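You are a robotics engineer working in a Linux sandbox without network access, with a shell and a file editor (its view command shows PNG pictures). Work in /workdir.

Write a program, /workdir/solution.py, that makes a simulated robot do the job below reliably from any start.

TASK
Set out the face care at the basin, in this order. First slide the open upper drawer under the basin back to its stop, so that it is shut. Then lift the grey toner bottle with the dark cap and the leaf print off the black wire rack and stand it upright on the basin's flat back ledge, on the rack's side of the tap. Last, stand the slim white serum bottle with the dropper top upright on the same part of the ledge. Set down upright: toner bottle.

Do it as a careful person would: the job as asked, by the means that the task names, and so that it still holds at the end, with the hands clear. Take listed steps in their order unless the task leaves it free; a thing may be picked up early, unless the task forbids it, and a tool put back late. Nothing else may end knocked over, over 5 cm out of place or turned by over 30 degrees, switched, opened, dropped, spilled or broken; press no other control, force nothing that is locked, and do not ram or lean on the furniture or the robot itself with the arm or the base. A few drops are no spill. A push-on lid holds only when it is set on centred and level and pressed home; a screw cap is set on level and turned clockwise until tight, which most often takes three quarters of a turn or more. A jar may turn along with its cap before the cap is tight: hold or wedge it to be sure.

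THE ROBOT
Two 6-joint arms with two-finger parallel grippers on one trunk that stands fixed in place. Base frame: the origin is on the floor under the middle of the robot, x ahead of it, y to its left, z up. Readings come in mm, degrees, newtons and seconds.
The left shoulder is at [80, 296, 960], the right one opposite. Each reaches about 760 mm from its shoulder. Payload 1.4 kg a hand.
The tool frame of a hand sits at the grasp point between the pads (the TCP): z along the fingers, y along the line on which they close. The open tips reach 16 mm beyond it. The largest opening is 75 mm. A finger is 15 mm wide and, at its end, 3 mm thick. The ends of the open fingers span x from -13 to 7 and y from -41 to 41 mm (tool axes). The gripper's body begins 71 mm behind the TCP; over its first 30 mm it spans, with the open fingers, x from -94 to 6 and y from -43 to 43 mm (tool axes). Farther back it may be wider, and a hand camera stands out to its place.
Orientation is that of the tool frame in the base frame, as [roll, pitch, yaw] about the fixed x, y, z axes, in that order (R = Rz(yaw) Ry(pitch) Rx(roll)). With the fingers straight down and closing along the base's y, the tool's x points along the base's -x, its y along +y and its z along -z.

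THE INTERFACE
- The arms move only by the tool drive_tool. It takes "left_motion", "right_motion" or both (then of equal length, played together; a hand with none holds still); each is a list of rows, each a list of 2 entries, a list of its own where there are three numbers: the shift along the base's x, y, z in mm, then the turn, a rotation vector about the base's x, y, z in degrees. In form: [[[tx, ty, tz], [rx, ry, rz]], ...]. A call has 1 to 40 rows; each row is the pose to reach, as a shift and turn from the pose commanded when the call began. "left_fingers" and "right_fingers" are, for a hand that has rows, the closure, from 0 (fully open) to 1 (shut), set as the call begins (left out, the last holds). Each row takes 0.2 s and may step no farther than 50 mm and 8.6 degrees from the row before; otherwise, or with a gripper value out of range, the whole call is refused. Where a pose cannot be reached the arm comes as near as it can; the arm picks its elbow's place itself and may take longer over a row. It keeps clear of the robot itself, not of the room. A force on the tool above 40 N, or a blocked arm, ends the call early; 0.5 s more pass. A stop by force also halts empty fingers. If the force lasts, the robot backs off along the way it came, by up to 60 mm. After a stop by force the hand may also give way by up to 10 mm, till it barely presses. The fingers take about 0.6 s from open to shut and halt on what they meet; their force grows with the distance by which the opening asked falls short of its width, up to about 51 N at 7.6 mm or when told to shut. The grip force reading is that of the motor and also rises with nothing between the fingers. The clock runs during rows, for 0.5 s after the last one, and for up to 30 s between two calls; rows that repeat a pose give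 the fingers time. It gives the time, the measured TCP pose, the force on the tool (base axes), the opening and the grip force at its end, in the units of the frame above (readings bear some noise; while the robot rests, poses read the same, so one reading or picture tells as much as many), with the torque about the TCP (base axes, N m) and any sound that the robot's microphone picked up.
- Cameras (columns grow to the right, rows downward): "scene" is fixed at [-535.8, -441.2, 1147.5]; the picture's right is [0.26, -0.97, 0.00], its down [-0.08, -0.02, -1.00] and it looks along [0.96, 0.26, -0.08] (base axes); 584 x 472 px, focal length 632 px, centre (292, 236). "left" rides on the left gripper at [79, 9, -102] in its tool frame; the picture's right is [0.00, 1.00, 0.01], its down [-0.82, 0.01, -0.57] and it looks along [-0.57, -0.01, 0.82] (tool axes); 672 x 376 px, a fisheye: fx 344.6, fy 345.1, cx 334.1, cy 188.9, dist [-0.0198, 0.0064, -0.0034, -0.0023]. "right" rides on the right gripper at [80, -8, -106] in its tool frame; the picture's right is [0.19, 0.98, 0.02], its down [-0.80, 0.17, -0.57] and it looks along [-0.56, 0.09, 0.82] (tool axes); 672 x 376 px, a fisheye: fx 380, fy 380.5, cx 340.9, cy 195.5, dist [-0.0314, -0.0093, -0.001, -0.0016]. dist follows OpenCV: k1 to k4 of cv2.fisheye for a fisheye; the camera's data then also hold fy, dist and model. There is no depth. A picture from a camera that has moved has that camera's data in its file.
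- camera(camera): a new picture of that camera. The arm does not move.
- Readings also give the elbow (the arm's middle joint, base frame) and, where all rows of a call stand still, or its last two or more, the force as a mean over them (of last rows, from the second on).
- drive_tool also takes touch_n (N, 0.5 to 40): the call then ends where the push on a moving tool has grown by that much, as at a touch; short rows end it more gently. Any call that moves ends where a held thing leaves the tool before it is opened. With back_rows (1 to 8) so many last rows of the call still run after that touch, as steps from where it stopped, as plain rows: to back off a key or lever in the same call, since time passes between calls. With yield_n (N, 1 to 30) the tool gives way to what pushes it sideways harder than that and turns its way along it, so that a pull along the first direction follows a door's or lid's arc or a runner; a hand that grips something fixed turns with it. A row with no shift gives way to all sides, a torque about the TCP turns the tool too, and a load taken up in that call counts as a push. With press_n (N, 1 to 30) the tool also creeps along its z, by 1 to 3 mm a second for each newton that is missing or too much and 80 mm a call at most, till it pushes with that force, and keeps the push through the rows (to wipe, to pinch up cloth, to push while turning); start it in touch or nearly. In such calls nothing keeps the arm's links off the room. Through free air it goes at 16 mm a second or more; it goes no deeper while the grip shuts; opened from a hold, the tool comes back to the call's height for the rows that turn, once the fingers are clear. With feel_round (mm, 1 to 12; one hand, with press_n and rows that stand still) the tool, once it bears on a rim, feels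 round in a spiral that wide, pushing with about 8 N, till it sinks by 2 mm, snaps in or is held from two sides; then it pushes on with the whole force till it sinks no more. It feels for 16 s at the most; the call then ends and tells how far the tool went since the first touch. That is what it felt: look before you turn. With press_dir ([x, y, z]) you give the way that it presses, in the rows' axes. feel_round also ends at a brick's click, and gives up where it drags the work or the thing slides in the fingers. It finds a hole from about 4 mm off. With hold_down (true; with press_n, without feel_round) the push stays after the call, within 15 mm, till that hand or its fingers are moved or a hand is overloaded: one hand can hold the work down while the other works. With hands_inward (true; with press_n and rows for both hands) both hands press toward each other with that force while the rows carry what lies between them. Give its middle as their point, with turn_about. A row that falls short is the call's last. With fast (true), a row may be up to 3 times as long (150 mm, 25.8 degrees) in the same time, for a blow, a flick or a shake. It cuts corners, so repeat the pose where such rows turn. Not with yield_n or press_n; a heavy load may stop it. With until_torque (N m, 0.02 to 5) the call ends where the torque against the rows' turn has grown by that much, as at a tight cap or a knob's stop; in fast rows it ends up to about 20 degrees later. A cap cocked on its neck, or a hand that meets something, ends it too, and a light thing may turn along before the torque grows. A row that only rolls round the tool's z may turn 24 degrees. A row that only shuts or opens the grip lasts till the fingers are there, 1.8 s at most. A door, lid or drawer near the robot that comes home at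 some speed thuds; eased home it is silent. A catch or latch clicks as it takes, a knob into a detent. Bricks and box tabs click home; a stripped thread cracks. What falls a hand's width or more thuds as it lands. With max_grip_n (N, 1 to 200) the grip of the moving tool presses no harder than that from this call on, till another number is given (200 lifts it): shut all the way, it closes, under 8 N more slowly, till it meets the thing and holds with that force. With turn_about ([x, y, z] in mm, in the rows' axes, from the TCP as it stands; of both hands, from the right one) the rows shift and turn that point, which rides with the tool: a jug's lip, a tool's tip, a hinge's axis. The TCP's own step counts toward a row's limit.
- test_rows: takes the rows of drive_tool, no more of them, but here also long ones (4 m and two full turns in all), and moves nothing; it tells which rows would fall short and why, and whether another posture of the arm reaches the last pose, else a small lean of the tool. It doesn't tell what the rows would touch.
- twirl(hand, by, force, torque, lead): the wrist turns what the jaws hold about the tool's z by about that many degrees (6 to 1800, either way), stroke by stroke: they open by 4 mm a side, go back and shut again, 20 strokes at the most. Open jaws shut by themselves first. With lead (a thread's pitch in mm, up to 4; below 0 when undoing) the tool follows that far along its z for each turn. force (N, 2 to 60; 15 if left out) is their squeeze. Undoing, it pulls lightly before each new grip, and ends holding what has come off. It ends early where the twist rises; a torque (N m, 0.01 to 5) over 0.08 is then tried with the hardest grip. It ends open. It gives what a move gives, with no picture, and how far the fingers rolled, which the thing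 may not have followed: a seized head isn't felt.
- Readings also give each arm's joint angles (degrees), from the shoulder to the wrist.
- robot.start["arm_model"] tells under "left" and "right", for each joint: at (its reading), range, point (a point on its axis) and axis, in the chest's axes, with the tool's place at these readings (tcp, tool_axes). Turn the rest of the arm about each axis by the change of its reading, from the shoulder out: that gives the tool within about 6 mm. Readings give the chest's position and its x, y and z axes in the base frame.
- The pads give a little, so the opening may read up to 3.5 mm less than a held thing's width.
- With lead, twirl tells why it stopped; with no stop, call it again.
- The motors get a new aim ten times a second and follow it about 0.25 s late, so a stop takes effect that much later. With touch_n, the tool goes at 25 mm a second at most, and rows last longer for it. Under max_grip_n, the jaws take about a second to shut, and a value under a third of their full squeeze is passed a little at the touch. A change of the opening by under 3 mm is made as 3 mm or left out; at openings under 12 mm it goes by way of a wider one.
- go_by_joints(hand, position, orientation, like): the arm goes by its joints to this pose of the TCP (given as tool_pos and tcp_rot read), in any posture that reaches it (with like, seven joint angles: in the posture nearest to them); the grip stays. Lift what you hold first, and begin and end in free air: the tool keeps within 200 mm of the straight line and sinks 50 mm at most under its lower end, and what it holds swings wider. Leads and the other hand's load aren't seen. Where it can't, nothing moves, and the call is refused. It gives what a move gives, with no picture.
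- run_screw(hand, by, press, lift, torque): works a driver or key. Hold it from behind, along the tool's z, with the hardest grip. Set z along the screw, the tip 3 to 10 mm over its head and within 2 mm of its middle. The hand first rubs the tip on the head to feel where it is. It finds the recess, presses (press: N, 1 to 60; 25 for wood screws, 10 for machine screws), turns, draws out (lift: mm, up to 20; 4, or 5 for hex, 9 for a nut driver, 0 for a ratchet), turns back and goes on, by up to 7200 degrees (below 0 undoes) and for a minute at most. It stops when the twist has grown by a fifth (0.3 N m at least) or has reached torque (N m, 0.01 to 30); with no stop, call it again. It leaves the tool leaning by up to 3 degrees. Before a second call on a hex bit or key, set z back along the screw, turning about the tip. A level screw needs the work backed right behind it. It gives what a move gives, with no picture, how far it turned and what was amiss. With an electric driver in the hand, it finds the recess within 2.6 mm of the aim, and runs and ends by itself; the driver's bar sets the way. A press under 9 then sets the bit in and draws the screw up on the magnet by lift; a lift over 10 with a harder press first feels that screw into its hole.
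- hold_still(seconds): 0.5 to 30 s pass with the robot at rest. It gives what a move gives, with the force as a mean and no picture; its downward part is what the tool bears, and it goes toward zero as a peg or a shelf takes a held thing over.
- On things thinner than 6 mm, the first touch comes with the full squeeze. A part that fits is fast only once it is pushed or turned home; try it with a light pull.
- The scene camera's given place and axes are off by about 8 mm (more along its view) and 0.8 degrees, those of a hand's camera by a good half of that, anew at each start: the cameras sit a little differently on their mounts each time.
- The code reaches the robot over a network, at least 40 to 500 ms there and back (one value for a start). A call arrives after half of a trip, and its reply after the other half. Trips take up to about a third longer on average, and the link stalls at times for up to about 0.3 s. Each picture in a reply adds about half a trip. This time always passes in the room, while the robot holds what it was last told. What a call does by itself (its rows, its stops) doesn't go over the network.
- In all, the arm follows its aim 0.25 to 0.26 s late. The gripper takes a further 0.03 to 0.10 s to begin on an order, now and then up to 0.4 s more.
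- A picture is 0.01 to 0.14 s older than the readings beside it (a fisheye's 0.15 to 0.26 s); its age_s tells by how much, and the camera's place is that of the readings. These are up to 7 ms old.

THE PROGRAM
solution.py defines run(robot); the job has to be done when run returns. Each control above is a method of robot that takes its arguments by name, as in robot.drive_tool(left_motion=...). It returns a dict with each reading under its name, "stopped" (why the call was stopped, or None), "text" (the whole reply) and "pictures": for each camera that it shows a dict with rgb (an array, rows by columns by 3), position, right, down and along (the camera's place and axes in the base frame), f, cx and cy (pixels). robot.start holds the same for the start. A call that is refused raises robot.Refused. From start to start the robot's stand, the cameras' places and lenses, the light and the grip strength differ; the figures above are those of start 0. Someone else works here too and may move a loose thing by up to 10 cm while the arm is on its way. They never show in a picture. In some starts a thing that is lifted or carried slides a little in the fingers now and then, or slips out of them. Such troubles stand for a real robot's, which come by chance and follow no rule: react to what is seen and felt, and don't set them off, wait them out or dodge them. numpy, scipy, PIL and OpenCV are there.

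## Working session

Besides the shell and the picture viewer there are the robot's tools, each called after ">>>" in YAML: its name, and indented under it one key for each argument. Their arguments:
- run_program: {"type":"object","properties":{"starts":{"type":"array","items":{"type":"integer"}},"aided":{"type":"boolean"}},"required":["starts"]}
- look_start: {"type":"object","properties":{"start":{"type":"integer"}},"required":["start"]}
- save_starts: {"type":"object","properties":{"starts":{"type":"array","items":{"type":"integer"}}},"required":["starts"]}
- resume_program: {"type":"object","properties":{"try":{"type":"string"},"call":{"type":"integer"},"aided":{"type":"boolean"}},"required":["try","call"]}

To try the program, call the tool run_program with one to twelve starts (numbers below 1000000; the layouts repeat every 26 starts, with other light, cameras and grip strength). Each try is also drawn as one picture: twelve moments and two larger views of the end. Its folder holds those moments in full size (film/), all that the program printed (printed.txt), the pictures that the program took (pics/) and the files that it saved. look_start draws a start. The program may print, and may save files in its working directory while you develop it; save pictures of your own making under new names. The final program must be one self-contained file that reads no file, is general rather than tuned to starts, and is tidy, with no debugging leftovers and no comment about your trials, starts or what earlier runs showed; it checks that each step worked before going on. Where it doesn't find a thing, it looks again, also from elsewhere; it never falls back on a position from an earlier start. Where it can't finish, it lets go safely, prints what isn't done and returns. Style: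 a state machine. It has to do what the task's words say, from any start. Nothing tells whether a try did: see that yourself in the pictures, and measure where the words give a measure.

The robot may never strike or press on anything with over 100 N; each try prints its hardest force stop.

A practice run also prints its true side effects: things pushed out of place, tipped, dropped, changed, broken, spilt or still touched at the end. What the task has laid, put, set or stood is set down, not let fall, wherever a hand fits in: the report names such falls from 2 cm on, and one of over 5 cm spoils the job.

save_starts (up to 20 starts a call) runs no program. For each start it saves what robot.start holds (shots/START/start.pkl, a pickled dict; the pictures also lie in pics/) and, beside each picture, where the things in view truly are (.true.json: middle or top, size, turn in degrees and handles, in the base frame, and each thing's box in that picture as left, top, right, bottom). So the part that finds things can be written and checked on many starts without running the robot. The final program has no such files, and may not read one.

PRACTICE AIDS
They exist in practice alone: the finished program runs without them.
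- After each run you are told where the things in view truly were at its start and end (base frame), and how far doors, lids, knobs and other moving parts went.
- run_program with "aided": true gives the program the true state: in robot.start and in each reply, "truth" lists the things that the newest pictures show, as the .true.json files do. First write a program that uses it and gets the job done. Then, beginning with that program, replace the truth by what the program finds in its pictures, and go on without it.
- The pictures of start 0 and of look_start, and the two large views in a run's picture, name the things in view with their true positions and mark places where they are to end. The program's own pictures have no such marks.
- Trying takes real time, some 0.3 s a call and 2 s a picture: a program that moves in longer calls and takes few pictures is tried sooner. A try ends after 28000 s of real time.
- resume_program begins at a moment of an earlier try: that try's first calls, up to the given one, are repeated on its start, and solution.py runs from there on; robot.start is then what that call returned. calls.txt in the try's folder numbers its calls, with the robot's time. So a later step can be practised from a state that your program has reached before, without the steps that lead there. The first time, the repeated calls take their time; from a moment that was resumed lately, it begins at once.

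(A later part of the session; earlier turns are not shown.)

View /tmp/a.png

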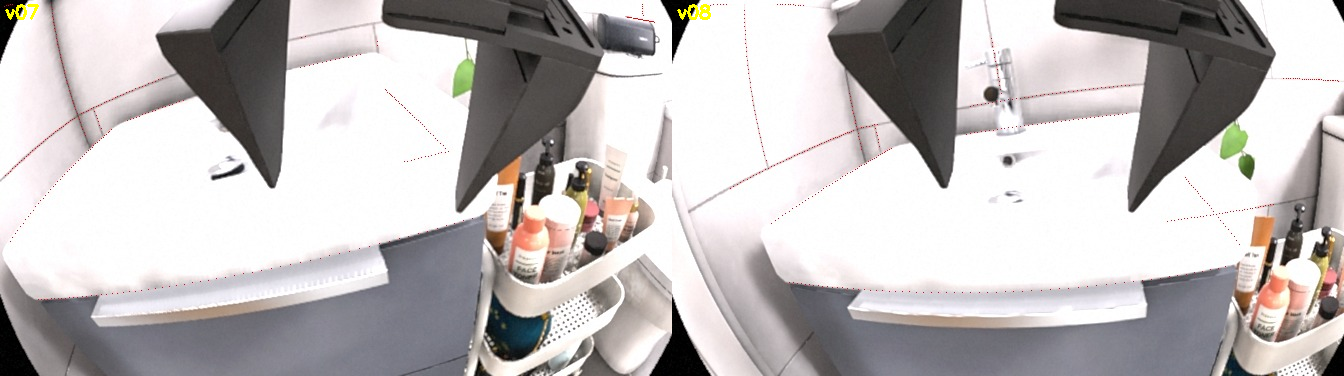

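>>> run_program:
  starts: [45,40,29,30,42,44]
  aided: true

```text
start 45: the program ran to its end; ended at 327 s after 154 calls; force stops 0; side effects: none; picture: runs/016_start45/film.png
truly, at the start (base frame, mm): upper vanity drawer middle [669.0, 86.0, 605.0], slid to 80.0 (shut 0.0, open 290.0); face toner bottle middle [777.0, -355.0, 1078.0], turned -151.0 degrees; basin ledge top [803.0, -262.0, 853.0], turned -131.0 degrees; face serum bottle middle [701.0, -388.0, 1078.0], turned -150.0 degrees; face cleanser bottle pump middle [395.0, -346.0, 706.0], slid to -0.0 (shut 0.0, open 14.0); hair oil bottle pump middle [464.0, -390.0, 714.0], slid to -0.0 (shut 0.0, open 14.0); pothos vine middle [610.0, -418.0, 841.0], turned to 0.0 degrees (shut -25.0, open 25.0); door handle middle [548.0, 467.0, 1024.0], turned to -0.0 degrees (shut 0.0, open 40.0); hair mask jar middle [418.0, -274.0, 617.0], turned -161.0 degrees; face cleanser pump bottle middle [397.0, -351.0, 616.0], turned -161.0 degrees; self tan tube middle [518.0, -281.0, 638.0], turned -156.0 degrees; face toner bottle middle [445.0, -208.0, 621.0], turned -161.0 degrees; hair oil pump bottle middle [465.0, -394.0, 620.0], turned -171.0 degrees; hand cream tube middle [316.0, -352.0, 613.0], turned -161.0 degrees; mascara middle [501.0, -354.0, 607.0], turned -131.0 degrees; night cream jar middle [345.0, -300.0, 584.0], turned -131.0 degrees
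truly, at the end (base frame, mm): upper vanity drawer middle [729.0, 34.0, 605.0], slid to -0.0 (shut 0.0, open 290.0); face toner bottle middle [766.0, -305.0, 913.0], turned -122.0 degrees; basin ledge top [803.0, -262.0, 853.0], turned -131.0 degrees; face serum bottle middle [765.0, -259.0, 913.0], turned -97.0 degrees; travel shampoo bottle middle [745.0, -331.0, 1050.0], turned 165.0 degrees; basin plug middle [805.0, -35.0, 792.0], slid to -0.0 (shut 0.0, open 18.0); door handle middle [548.0, 467.0, 1024.0], turned to -0.0 degrees (shut 0.0, open 40.0); basin mixer collar middle [919.0, -131.0, 965.0], turned to 90.0 degrees (shut 0.0, open 90.0); basin tap lever middle [920.0, -128.0, 993.0], turned to -0.0 degrees (shut 0.0, open 25.0); micellar water bottle middle [736.0, -400.0, 1101.0], turned -149.0 degrees; pothos vine middle [614.0, -424.0, 841.0], turned to 1.0 degrees (shut -25.0, open 25.0); pothos vine middle [614.0, -424.0, 1109.0], turned to 0.4 degrees (shut -25.0, open 25.0); hand cream tube middle [757.0, -206.0, 610.0], turned -132.0 degrees; self tan tube middle [518.0, -281.0, 638.0], turned -156.0 degrees; roll-on middle [795.0, -166.0, 598.0], turned -155.0 degrees; hair oil bottle pump middle [464.0, -390.0, 714.0], slid to -0.0 (shut 0.0, open 14.0)
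truly, parts that move: upper vanity drawer slides from 0 (shut) to 290 (open) mm: 80 at the start, -0 to 80 on the way, -0 at the end; face cleanser bottle pump slides from 0 (shut) to 14 (open) mm: -0 at the start, -0 to -0 on the way, -0 at the end; hair oil bottle pump slides from 0 (shut) to 14 (open) mm: -0 at the start, -0 to -0 on the way, -0 at the end; pothos vine turns from -25 (shut) to 25 (open) degrees: 0 at the start, 0 to 0 on the way, 0 at the end; door handle turns from 0 (shut) to 40 (open) degrees: -0 at the start, -0 to -0 on the way, -0 at the end; pothos vine turns from -25 (shut) to 25 (open) degrees: 0 at the start, 0 to 0 on the way, 0 at the end; basin plug slides from 0 (shut) to 18 (open) mm: -0 at the start, -0 to -0 on the way, -0 at the end; basin tap lever turns from 0 (shut) to 25 (open) degrees: -0 at the start, -0 to -0 on the way, -0 at the end
The job is done.

start 40: the program ran to its end; ended at 312 s after 122 calls; force stops 0; side effects: none; picture: runs/016_start40/film.png
truly, at the start (base frame, mm): upper vanity drawer middle [649.0, -98.0, 608.0], slid to 80.0 (shut 0.0, open 290.0); face toner bottle middle [703.0, -546.0, 1079.0], turned -156.0 degrees; basin ledge top [738.0, -460.0, 856.0], turned -138.0 degrees; face serum bottle middle [609.0, -571.0, 1080.0], turned -169.0 degrees; face cleanser bottle pump middle [323.0, -492.0, 708.0], slid to -0.0 (shut 0.0, open 14.0); face toner bottle middle [389.0, -361.0, 629.0], turned -168.0 degrees; oak door middle [425.0, 535.0, 1004.0], turned to 9.0 degrees (shut 0.0, open 100.0); hair oil bottle pump middle [386.0, -544.0, 716.0], slid to -0.0 (shut 0.0, open 14.0); self tan tube middle [452.0, -443.0, 643.0], turned -163.0 degrees; hair mask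 jar middle [354.0, -423.0, 614.0], turned -168.0 degrees; door handle middle [578.0, 296.0, 1026.0], turned to -0.0 degrees (shut 0.0, open 40.0); pothos vine middle [527.0, -591.0, 843.0], turned to 0.0 degrees (shut -25.0, open 25.0); face cleanser pump bottle middle [324.0, -497.0, 619.0], turned -168.0 degrees; mascara middle [426.0, -513.0, 612.0], turned -138.0 degrees; night cream jar middle [278.0, -439.0, 586.0], turned -138.0 degrees; hair oil pump bottle middle [386.0, -548.0, 623.0], turned -178.0 degrees
truly, at the end (base frame, mm): upper vanity drawer middle [702.0, -157.0, 608.0], slid to 0.0 (shut 0.0, open 290.0); face toner bottle middle [765.0, -417.0, 915.0], turned -140.0 degrees; basin ledge top [738.0, -460.0, 856.0], turned -138.0 degrees; face serum bottle middle [717.0, -455.0, 916.0], turned -170.0 degrees; travel shampoo bottle middle [696.0, -497.0, 1054.0], turned -150.0 degrees; micellar water bottle middle [658.0, -571.0, 1100.0], turned 179.0 degrees; pothos vine middle [527.0, -591.0, 843.0], turned to 0.0 degrees (shut -25.0, open 25.0); pothos vine middle [529.0, -591.0, 1111.0], turned to 0.0 degrees (shut -25.0, open 25.0); basin plug middle [769.0, -235.0, 794.0], slid to -0.0 (shut 0.0, open 18.0); basin mixer collar middle [870.0, -345.0, 968.0], turned to 90.0 degrees (shut 0.0, open 90.0); basin tap lever middle [871.0, -343.0, 995.0], turned to -0.0 degrees (shut 0.0, open 25.0); oak door middle [425.0, 535.0, 1004.0], turned to 9.0 degrees (shut 0.0, open 100.0); door handle middle [578.0, 296.0, 1026.0], turned to -0.0 degrees (shut 0.0, open 40.0); hair oil bottle pump middle [386.0, -544.0, 716.0], slid to -0.0 (shut 0.0, open 14.0); self tan tube middle [452.0, -443.0, 643.0], turned -163.0 degrees; hand cream tube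 middle [698.0, -397.0, 612.0], turned -140.0 degrees
truly, parts that move: upper vanity drawer slides from 0 (shut) to 290 (open) mm: 80 at the start, 0 to 80 on the way, 0 at the end; face cleanser bottle pump slides from 0 (shut) to 14 (open) mm: -0 at the start, -0 to -0 on the way, -0 at the end; oak door turns from 0 (shut) to 100 (open) degrees: 9 at the start, 9 to 9 on the way, 9 at the end; hair oil bottle pump slides from 0 (shut) to 14 (open) mm: -0 at the start, -0 to -0 on the way, -0 at the end; door handle turns from 0 (shut) to 40 (open) degrees: -0 at the start, -0 to -0 on the way, -0 at the end; pothos vine turns from -25 (shut) to 25 (open) degrees: 0 at the start, 0 to 0 on the way, 0 at the end; pothos vine turns from -25 (shut) to 25 (open) degrees: 0 at the start, 0 to 0 on the way, 0 at the end; pothos vine turns from -25 (shut) to 25 (open) degrees: 0 at the start, 0 to 0 on the way, 0 at the end
carry: the way is out of reach
The job is done.

start 29: the program ran to its end; ended at 263 s after 114 calls; force stops 0; side effects: none; picture: runs/016_start29/film.png
truly, at the start (base frame, mm): upper vanity drawer middle [634.0, 84.0, 605.0], slid to 80.0 (shut 0.0, open 290.0); face toner bottle middle [713.0, -361.0, 1076.0], turned -155.0 degrees; basin ledge top [744.0, -272.0, 854.0], turned -135.0 degrees; face serum bottle middle [628.0, -390.0, 1078.0], turned -158.0 degrees; hair oil bottle pump middle [398.0, -378.0, 714.0], slid to -0.0 (shut 0.0, open 14.0); pothos vine middle [542.0, -416.0, 841.0], turned to 0.0 degrees (shut -25.0, open 25.0); face cleanser bottle pump middle [332.0, -330.0, 706.0], slid to -0.0 (shut 0.0, open 14.0); door handle middle [537.0, 472.0, 1024.0], turned to -0.0 degrees (shut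 0.0, open 40.0); self tan tube middle [459.0, -273.0, 642.0], turned -160.0 degrees; hair mask jar middle [360.0, -259.0, 614.0], turned -165.0 degrees; hair oil pump bottle middle [399.0, -382.0, 620.0], turned -175.0 degrees; face cleanser pump bottle middle [334.0, -335.0, 616.0], turned -165.0 degrees; mascara middle [437.0, -344.0, 606.0], turned -135.0 degrees; face toner bottle middle [390.0, -195.0, 630.0], turned -165.0 degrees; pothos vine middle [544.0, -416.0, 1109.0], turned to 0.0 degrees (shut -25.0, open 25.0); hand cream tube middle [253.0, -331.0, 610.0], turned -165.0 degrees
truly, at the end (base frame, mm): upper vanity drawer middle [690.0, 28.0, 605.0], slid to 0.1 (shut 0.0, open 290.0); face toner bottle middle [692.0, -289.0, 912.0], turned -109.0 degrees; basin ledge top [744.0, -272.0, 854.0], turned -135.0 degrees; face serum bottle middle [754.0, -221.0, 914.0], turned -144.0 degrees; travel shampoo bottle middle [698.0, -311.0, 1051.0], turned -102.0 degrees; micellar water bottle middle [672.0, -385.0, 1101.0], turned -155.0 degrees; pothos vine middle [544.0, -416.0, 1109.0], turned to 0.0 degrees (shut -25.0, open 25.0); door handle middle [537.0, 472.0, 1024.0], turned to -0.0 degrees (shut 0.0, open 40.0); pothos vine middle [542.0, -416.0, 841.0], turned to 0.0 degrees (shut -25.0, open 25.0); basin mixer collar middle [869.0, -149.0, 966.0], turned to 90.0 degrees (shut 0.0, open 90.0); basin tap lever middle [870.0, -147.0, 993.0], turned to -0.0 degrees (shut 0.0, open 25.0); basin plug middle [761.0, -45.0, 792.0], slid to -0.0 (shut 0.0, open 18.0); votive candle middle [727.0, -415.0, 1248.0], turned -106.0 degrees; sea shell middle [843.0, -280.0, 1236.0], turned 163.0 degrees; hair oil bottle pump middle [398.0, -378.0, 714.0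], slid to -0.0 (shut 0.0, open 14.0); self tan tube middle [459.0, -273.0, 642.0], turned -160.0 degrees
truly, parts that move: upper vanity drawer slides from 0 (shut) to 290 (open) mm: 80 at the start, 0.1 to 80 on the way, 0.1 at the end; hair oil bottle pump slides from 0 (shut) to 14 (open) mm: -0 at the start, -0 to -0 on the way, -0 at the end; pothos vine turns from -25 (shut) to 25 (open) degrees: 0 at the start, 0 to 0 on the way, 0 at the end; face cleanser bottle pump slides from 0 (shut) to 14 (open) mm: -0 at the start, -0 to -0 on the way, -0 at the end; door handle turns from 0 (shut) to 40 (open) degrees: -0 at the start, -0 to -0 on the way, -0 at the end; pothos vine turns from -25 (shut) to 25 (open) degrees: 0 at the start, 0 to 0 on the way, 0 at the end; basin tap lever turns from 0 (shut) to 25 (open) degrees: -0 at the start, -0 to -0 on the way, -0 at the end; pothos vine turns from -25 (shut) to 25 (open) degrees: -0 at the start, -0 to -0 on the way, -0 at the end
The job is done.

start 30: the program ran to its end; ended at 290 s after 133 calls; force stops 0; side effects: none; picture: runs/016_start30/film.png
truly, at the start (base frame, mm): upper vanity drawer middle [634.0, 159.0, 597.0], slid to 80.0 (shut 0.0, open 290.0); face toner bottle middle [691.0, -290.0, 1069.0], turned -158.0 degrees; basin ledge top [727.0, -203.0, 845.0], turned -138.0 degrees; face serum bottle middle [602.0, -318.0, 1069.0], turned -149.0 degrees; hair oil bottle pump middle [376.0, -291.0, 706.0], slid to -0.0 (shut 0.0, open 14.0); face cleanser bottle pump middle [312.0, -240.0, 698.0], slid to -0.0 (shut 0.0, open 14.0); pothos vine middle [518.0, -336.0, 832.0], turned to 0.0 degrees (shut -25.0, open 25.0); toothpaste tube middle [233.0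, -351.0, 626.0], turned 152.0 degrees; hair oil pump bottle middle [376.0, -296.0, 612.0], turned -178.0 degrees; face cleanser pump bottle middle [313.0, -244.0, 608.0], turned -168.0 degrees; pothos vine middle [520.0, -336.0, 1101.0], turned to 0.0 degrees (shut -25.0, open 25.0); hair mask jar middle [343.0, -170.0, 613.0], turned -168.0 degrees; mascara middle [416.0, -259.0, 603.0], turned -138.0 degrees; hand cream tube middle [233.0, -236.0, 603.0], turned -168.0 degrees; lipstick middle [286.0, -384.0, 581.0], turned -138.0 degrees; nail polish bottle middle [321.0, -359.0, 580.0], turned -138.0 degrees
truly, at the end (base frame, mm): upper vanity drawer middle [688.0, 99.0, 597.0], slid to -0.0 (shut 0.0, open 290.0); face toner bottle middle [747.0, -169.0, 905.0], turned -144.0 degrees; basin ledge top [727.0, -203.0, 845.0], turned -138.0 degrees; face serum bottle middle [677.0, -225.0, 904.0], turned -104.0 degrees; travel shampoo bottle middle [677.0, -241.0, 1043.0], turned -128.0 degrees; basin plug middle [755.0, 23.0, 784.0], slid to -0.0 (shut 0.0, open 18.0); basin mixer collar middle [857.0, -86.0, 957.0], turned to 90.0 degrees (shut 0.0, open 90.0); basin tap lever middle [859.0, -84.0, 985.0], turned to -0.0 degrees (shut 0.0, open 25.0); micellar water bottle middle [650.0, -313.0, 1092.0], turned -165.0 degrees; door handle middle [557.0, 551.0, 1016.0], turned to -0.0 degrees (shut 0.0, open 40.0); pothos vine middle [518.0, -336.0, 832.0], turned to 0.0 degrees (shut -25.0, open 25.0); pothos vine middle [520.0, -336.0, 1101.0], turned to 0.0 degrees (shut -25.0, open 25.0); sea shell middle [825.0, -215.0, 1227.0], turned 160.0 degrees; self tan tube middle [441.0, -189.0, 629.0], turned -163.0 degrees; votive candle middle [704.0, -351.0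, 1239.0], turned -152.0 degrees; hair oil bottle pump middle [376.0, -291.0, 706.0], slid to -0.0 (shut 0.0, open 14.0)
truly, parts that move: upper vanity drawer slides from 0 (shut) to 290 (open) mm: 80 at the start, -0 to 80 on the way, -0 at the end; hair oil bottle pump slides from 0 (shut) to 14 (open) mm: -0 at the start, -0 to -0 on the way, -0 at the end; face cleanser bottle pump slides from 0 (shut) to 14 (open) mm: -0 at the start, -0 to -0 on the way, -0 at the end; pothos vine turns from -25 (shut) to 25 (open) degrees: 0 at the start, 0 to 0 on the way, 0 at the end; pothos vine turns from -25 (shut) to 25 (open) degrees: 0 at the start, 0 to 0 on the way, 0 at the end; door handle turns from 0 (shut) to 40 (open) degrees: -0 at the start, -0 to -0 on the way, -0 at the end; basin plug slides from 0 (shut) to 18 (open) mm: -0 at the start, -0 to -0 on the way, -0 at the end; basin tap lever turns from 0 (shut) to 25 (open) degrees: -0 at the start, -0 to -0 on the way, -0 at the end
The job is done.

start 42: the program ran to its end; ended at 328 s after 144 calls; force stops 0; side effects: grey toner is still touched; picture: runs/016_start42/film.png
truly, at the start (base frame, mm): upper vanity drawer middle [556.0, 198.0, 594.0], slid to 80.0 (shut 0.0, open 290.0); face toner bottle middle [651.0, -244.0, 1064.0], turned -153.0 degrees; basin ledge top [679.0, -154.0, 842.0], turned -133.0 degrees; face serum bottle middle [570.0, -285.0, 1069.0], turned -150.0 degrees; pothos vine middle [481.0, -304.0, 829.0], turned to 0.0 degrees (shut -25.0, open 25.0); hair oil bottle pump middle [337.0, -271.0, 703.0], slid to -0.0 (shut 0.0, open 14.0); face cleanser bottle pump middle [269.0, -226.0, 695.0], slid to -0.0 (shut 0.0, open 14.0);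 pothos vine middle [484.0, -304.0, 1097.0], turned to 0.0 degrees (shut -25.0, open 25.0); hair oil pump bottle middle [337.0, -276.0, 609.0], turned -173.0 degrees; face cleanser pump bottle middle [270.0, -230.0, 605.0], turned -163.0 degrees; toothpaste tube middle [200.0, -343.0, 618.0], turned 157.0 degrees; mascara middle [374.0, -236.0, 597.0], turned -133.0 degrees; door handle middle [447.0, 583.0, 1013.0], turned to -0.0 degrees (shut 0.0, open 40.0); self tan tube middle [393.0, -164.0, 628.0], turned -158.0 degrees; hair mask jar middle [294.0, -154.0, 603.0], turned -163.0 degrees; lipstick middle [255.0, -372.0, 576.0], turned -133.0 degrees
truly, at the end (base frame, mm): upper vanity drawer middle [615.0, 144.0, 594.0], slid to -0.0 (shut 0.0, open 290.0); face toner bottle middle [676.0, -170.0, 1105.0], turned -113.0 degrees; basin ledge top [679.0, -154.0, 842.0], turned -133.0 degrees; face serum bottle middle [570.0, -285.0, 1069.0], turned -150.0 degrees; travel shampoo bottle middle [632.0, -196.0, 1040.0], turned -170.0 degrees; micellar water bottle middle [608.0, -267.0, 1090.0], turned -146.0 degrees; sea shell middle [766.0, -172.0, 1224.0], turned -165.0 degrees; votive candle middle [732.0, -345.0, 1236.0], turned -101.0 degrees; potted fern middle [792.0, -281.0, 1313.0], turned -124.0 degrees; basin tap lever middle [800.0, -24.0, 981.0], turned to -0.0 degrees (shut 0.0, open 25.0); pothos vine middle [484.0, -304.0, 1097.0], turned to 0.0 degrees (shut -25.0, open 25.0); basin mixer collar middle [799.0, -27.0, 954.0], turned to 90.0 degrees (shut 0.0, open 90.0); marble tumbler middle [880.0, -101.0, 1262.0], turned -131.0 degrees; electric toothbrush middle [891.0, -93.0, 1323.0], turned -131.0 degrees; pothos vine middle [488.0,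 -301.0, 1330.0], turned to -0.0 degrees (shut -25.0, open 25.0); door handle middle [447.0, 583.0, 1013.0], turned to -0.0 degrees (shut 0.0, open 40.0)
truly, parts that move: upper vanity drawer slides from 0 (shut) to 290 (open) mm: 80 at the start, -0 to 80 on the way, -0 at the end; pothos vine turns from -25 (shut) to 25 (open) degrees: 0 at the start, 0 to 0 on the way, 0 at the end; hair oil bottle pump slides from 0 (shut) to 14 (open) mm: -0 at the start, -0 to -0 on the way, -0 at the end; face cleanser bottle pump slides from 0 (shut) to 14 (open) mm: -0 at the start, -0 to -0 on the way, -0 at the end; pothos vine turns from -25 (shut) to 25 (open) degrees: 0 at the start, 0 to 0 on the way, 0 at the end; door handle turns from 0 (shut) to 40 (open) degrees: -0 at the start, -0 to -0 on the way, -0 at the end; basin plug slides from 0 (shut) to 18 (open) mm: -0 at the start, -0 to -0 on the way, -0 at the end; pothos vine turns from -25 (shut) to 25 (open) degrees: -0 at the start, -0 to -0 on the way, -0 at the end
carry: the way is out of reach
carry: the way is out of reach
carry: the way is out of reach
carry: the way is out of reach
carry: the way is out of reach
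carry: the way is out of reach
carry: the way is out of reach
carry: the way is out of reach
carry: the way is out of reach
carry: the way is out of reach
carry: the way is out of reach
carry: the way is out of reach
carry: the way is out of reach
carry: the way is out of reach
carry: the way is out of reach
carry: the way is out of reach
carry: the way is out of reach
carry: the way is out of reach
carry: the way is out of reach
carry: the way is out of reach
carry: the way is out of reach
carry: the way is out of reach
Not done: standing the toner on the ledge, standing the serum on the ledge

start 44: the program ran to its end; ended at 348 s after 152 calls; force stops 0; side effects: none; picture: runs/016_start44/film.png
truly, at the start (base frame, mm): upper vanity drawer middle [622.0, 14.0, 597.0], slid to 80.0 (shut 0.0, open 290.0); face toner bottle middle [682.0, -435.0, 1071.0], turned -157.0 degrees; basin ledge top [717.0, -347.0, 845.0], turned -137.0 degrees; face serum bottle middle [600.0, -460.0, 1072.0], turned -155.0 degrees; pothos vine middle [509.0, -481.0, 832.0], turned to 0.0 degrees (shut -25.0, open 25.0); door handle middle [543.0, 406.0, 1016.0], turned to -0.0 degrees (shut 0.0, open 40.0); face cleanser bottle pump middle [303.0, -386.0, 698.0], slid to -0.0 (shut 0.0, open 14.0); hair oil bottle pump middle [367.0, -437.0, 706.0], slid to -0.0 (shut 0.0, open 14.0); self tan tube middle [432.0, -334.0, 623.0], turned -162.0 degrees; hair mask jar middle [334.0, -316.0, 612.0], turned -167.0 degrees; face toner bottle middle [367.0, -254.0, 620.0], turned -167.0 degrees; mascara middle [407.0, -405.0, 604.0], turned -137.0 degrees; pothos vine middle [511.0, -481.0, 1100.0], turned to 0.0 degrees (shut -25.0, open 25.0); face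 cleanser pump bottle middle [304.0, -391.0, 608.0], turned -167.0 degrees; hair oil pump bottle middle [368.0, -441.0, 612.0], turned -177.0 degrees; travel shampoo bottle middle [672.0, -386.0, 1042.0], turned -166.0 degrees
truly, at the end (base frame, mm): upper vanity drawer middle [677.0, -44.0, 597.0], slid to 0.1 (shut 0.0, open 290.0); face toner bottle middle [752.0, -313.0, 906.0], turned -147.0 degrees; basin ledge top [717.0, -347.0, 845.0], turned -137.0 degrees; face serum bottle middle [668.0, -371.0, 908.0], turned -117.0 degrees; travel shampoo bottle middle [672.0, -386.0, 1042.0], turned -166.0 degrees; door handle middle [543.0, 406.0, 1016.0], turned to -0.0 degrees (shut 0.0, open 40.0); micellar water bottle middle [645.0, -468.0, 1096.0], turned -156.0 degrees; pothos vine middle [509.0, -481.0, 832.0], turned to 0.0 degrees (shut -25.0, open 25.0); pothos vine middle [511.0, -481.0, 1100.0], turned to 0.0 degrees (shut -25.0, open 25.0); basin mixer collar middle [847.0, -229.0, 957.0], turned to 90.0 degrees (shut 0.0, open 90.0); basin tap lever middle [849.0, -226.0, 984.0], turned to -0.0 degrees (shut 0.0, open 25.0); basin plug middle [744.0, -121.0, 784.0], slid to -0.0 (shut 0.0, open 18.0); oak door middle [386.0, 642.0, 993.0], turned to 9.0 degrees (shut 0.0, open 100.0); sea shell middle [806.0, -369.0, 1228.0], turned 160.0 degrees; hand cream tube middle [678.0, -285.0, 603.0], turned -138.0 degrees; self tan tube middle [432.0, -334.0, 623.0], turned -162.0 degrees
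truly, parts that move: upper vanity drawer slides from 0 (shut) to 290 (open) mm: 80 at the start, 0.1 to 80 on the way, 0.1 at the end; pothos vine turns from -25 (shut) to 25 (open) degrees: 0 at the start, 0 to 0 on the way, 0 at the end; door handle turns from 0 (shut) to 40 (open) degrees: -0 at the start, -0 to -0 on the way, -0 at the end; face cleanser bottle pump slides from 0 (shut) to 14 (open) mm: -0 at the start, -0 to -0 on the way, -0 at the end; hair oil bottle pump slides from 0 (shut) to 14 (open) mm: -0 at the start, -0 to -0 on the way, -0 at the end; pothos vine turns from -25 (shut) to 25 (open) degrees: 0 at the start, 0 to 0 on the way, 0 at the end; oak door turns from 0 (shut) to 100 (open) degrees: 9 at the start, 9 to 9 on the way, 9 at the end; basin tap lever turns from 0 (shut) to 25 (open) degrees: -0 at the start, -0 to -0 on the way, -0 at the end
lift: the serum has slid in the fingers and is put back for a new grip
The job is done.
```

```bash
cd /workdir/dev && python3 sm.py 016
```

```text
== 016_start29
pushF9 
  | g21.3 e-16.8 edge_{ton: 2} T(0.15,0.,0.) s ft[62.8 37. 180. ] set_d{ton: 2} 
  | g36.9 T(0.65,2.5,-2.5) l c-3.4 carry{ton: 3} T(0.61,3.1,-2.8) s-1.6 ft[46. -22.1 1.6] set_d{ton: 3} relea{ton: 2} 
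  | g24.0 T(0.86,-0.1,0.2) l-0.5 c-1.6 T(0.96,0.1,0.) s-0.4 ft[-44.7 -29. 0.4]
== 016_start30
pushF11 
  | g21.2 e0.5 T(0.89,-0.9,1.2) s0.6 ft[64.8 36.8 163.9] set_d{ton: 2} relea{ton: 2} 
  | g36.9 T(0.51,-0.2,-1.2) l0.3 c carry{ton: 2} T(0.87,-3.8,-0.5) s1.2 ft[-40.2 -9.6 1.4] set_d{ton: 2} 
  | g24.3 T(0.99,1.3,-0.1) l c-0.9 T(1.04,1.3,0.2) s2.4 ft[51.9 -15.8 -1.4]
== 016_start40
pushF11 
  | g21.5 e T(0.75,-1.1,1.2) s0.5 ft[65.7 40.9 164. ] set_d{ton: 2} relea{ton: 2} 
  | g37.8 T(0.44,1.6,-2.9) l-2.1 lift{ton: 3} RECOVER T(0.98,1.3,-3.1) T(1.10,1.2,-3.) l-2.5 lift{ton: 4} c-0.6 carry{ton: 2} T(0.83,1.3,-2.6) s-1.9 ft[-50.7 -10.1 2.4] set_d{ton: 3} 
  | g25.8 T(0.92,0.3,-0.2) l-1.1 c-0.7 T(1.00,0.6,-0.3) s-1.5 ft[10.6 -14.1 2.5] set_d{ser: 2}
== 016_start42
pushF7 
  | g21.1 e0.1 T(0.92,-0.6,1.1) s0.8 ft[64.4 38.2 164.2] set_d{ton: 2} relea{ton: 2} 
  | g36.5 T(0.55,-19.6,-5.8) l-4.9 lift{ton: 6} RECOVER T(0.99,-19.1,-6.1) T(1.07,-19.3,-6.2) l-4.7 RECOVER T(1.11,-19.1,-6.1) T(1.15,-19.4,-6.2) l-3.2 RECOVER T(1.16,-19.1,-6.1) T(1.13,-19.4,-6.3) l-2.8 RECOVER T(1.18,-18.9,-5.8) T(1.22,-18.9,-6.6) l-3.8 RECOVER T(1.21,-19.,-6.4) T(1.19,-19.,-6.2) l-5.4 RECOVER T(1.20,-18.8,-5.9) T(1.19,-19.1,-6.1) l-5.2 RECOVER T(1.19,-18.7,-6.1) T(1.23,-18.9,-6.6) l-4.4 RECOVER T(1.23,-18.8,-6.7) T(1.22,-18.7,-6.4) l-5.1 RECOVER T(1.22,-18.4,-7.) T(1.23,-18.3,-6.5) l-4.7 RECOVER T(1.23,-17.9,-6.9) T(1.21,-18.2,-6.9) l-5.4 RECOVER T(1.20,-18.4,-7.2) T(1.22,-18.6,-6.6) l-4.9 RECOVER T(1.22,-18.,-6.5) T(1.21,-18.1,-6.6) l-5.2 RECOVER T(1.23,-18.3,-6.2) T(1.20,-18.3,-6.) l-5.5 RECOVER T(1.23,-18.5,-6.5) T(1.23,-18.7,-6.5) l-4.5 RECOVER T(1.24,-18.8,-6.7) T(1.22,-18.4,-6.7) l lift{ton: 2} RECOVER T(1.22,-18.5,-6.4) T(1.25,-18.5,-5.9) l-5.6 RECOVER T(1.27,-19.,-6.2) T(1.24,-18.7,-6.5) l lift{ton: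 2} RECOVER T(1.25,-18.4,-6.6) T(1.25,-18.4,-6.5) l RECOVER T(1.24,-18.9,-6.7) T(1.20,-18.5,-6.9) l RECOVER T(1.21,-18.1,-7.) T(1.24,-18.2,-6.5) l-4.8 RECOVER T(1.23,-17.7,-6.9) T(1.22,-18.,-6.6) l-5.8 lift{ton: 2}
== 016_start44
pushF14 
  | g22.0 e-4.4 T(1.24,-4.,0.7) s1.2 ft[67.3 41. 164.3] set_d{ton: 2} relea{ton: 2} 
  | g38.0 T(0.60,-0.8,-1.9) l1.1 lift{ton: 2} c-0.8 carry{ton: 3} T(0.91,-1.9,-1.8) s0.7 ft[-49. 1.7 -0.2] set_d{ton: 4} relea{ton: 2} 
  | g25.0 T(0.80,-46.9,0.2) l-42.7 lift{ser: 3} T(0.96,-46.6,0.2) s5.5 ft[161.2 5.5 160. ] set_d{ser: 4} relea{ser: 4} 
  | g25.0 T(0.84,-0.5,-0.1) l-0.1 c-2.9 T(0.96,-3.7,-0.) s2.8 ft[52.2 -14.3 -2.3] set_d{ser: 2}
== 016_start45
pushF10 
  | g22.9 T(0.75,0.4,0.1) ft[145.4 42.6 165.7] 
  | g14.1 T(0.67,-0.4,0.1) ft[89.1 1.8 163. ] 
  | g37.7 T(0.39,0.,0.) l-2.5 c2.1 T(0.20,0.,0.) s ft[55.8 1.7 -0.9] 
  | g24.1 T(0.94,0.6,0.) l2.5 c T(0.81,0.9,-0.4) s1.1 ft[20.8 -29.2 -1.1]
```

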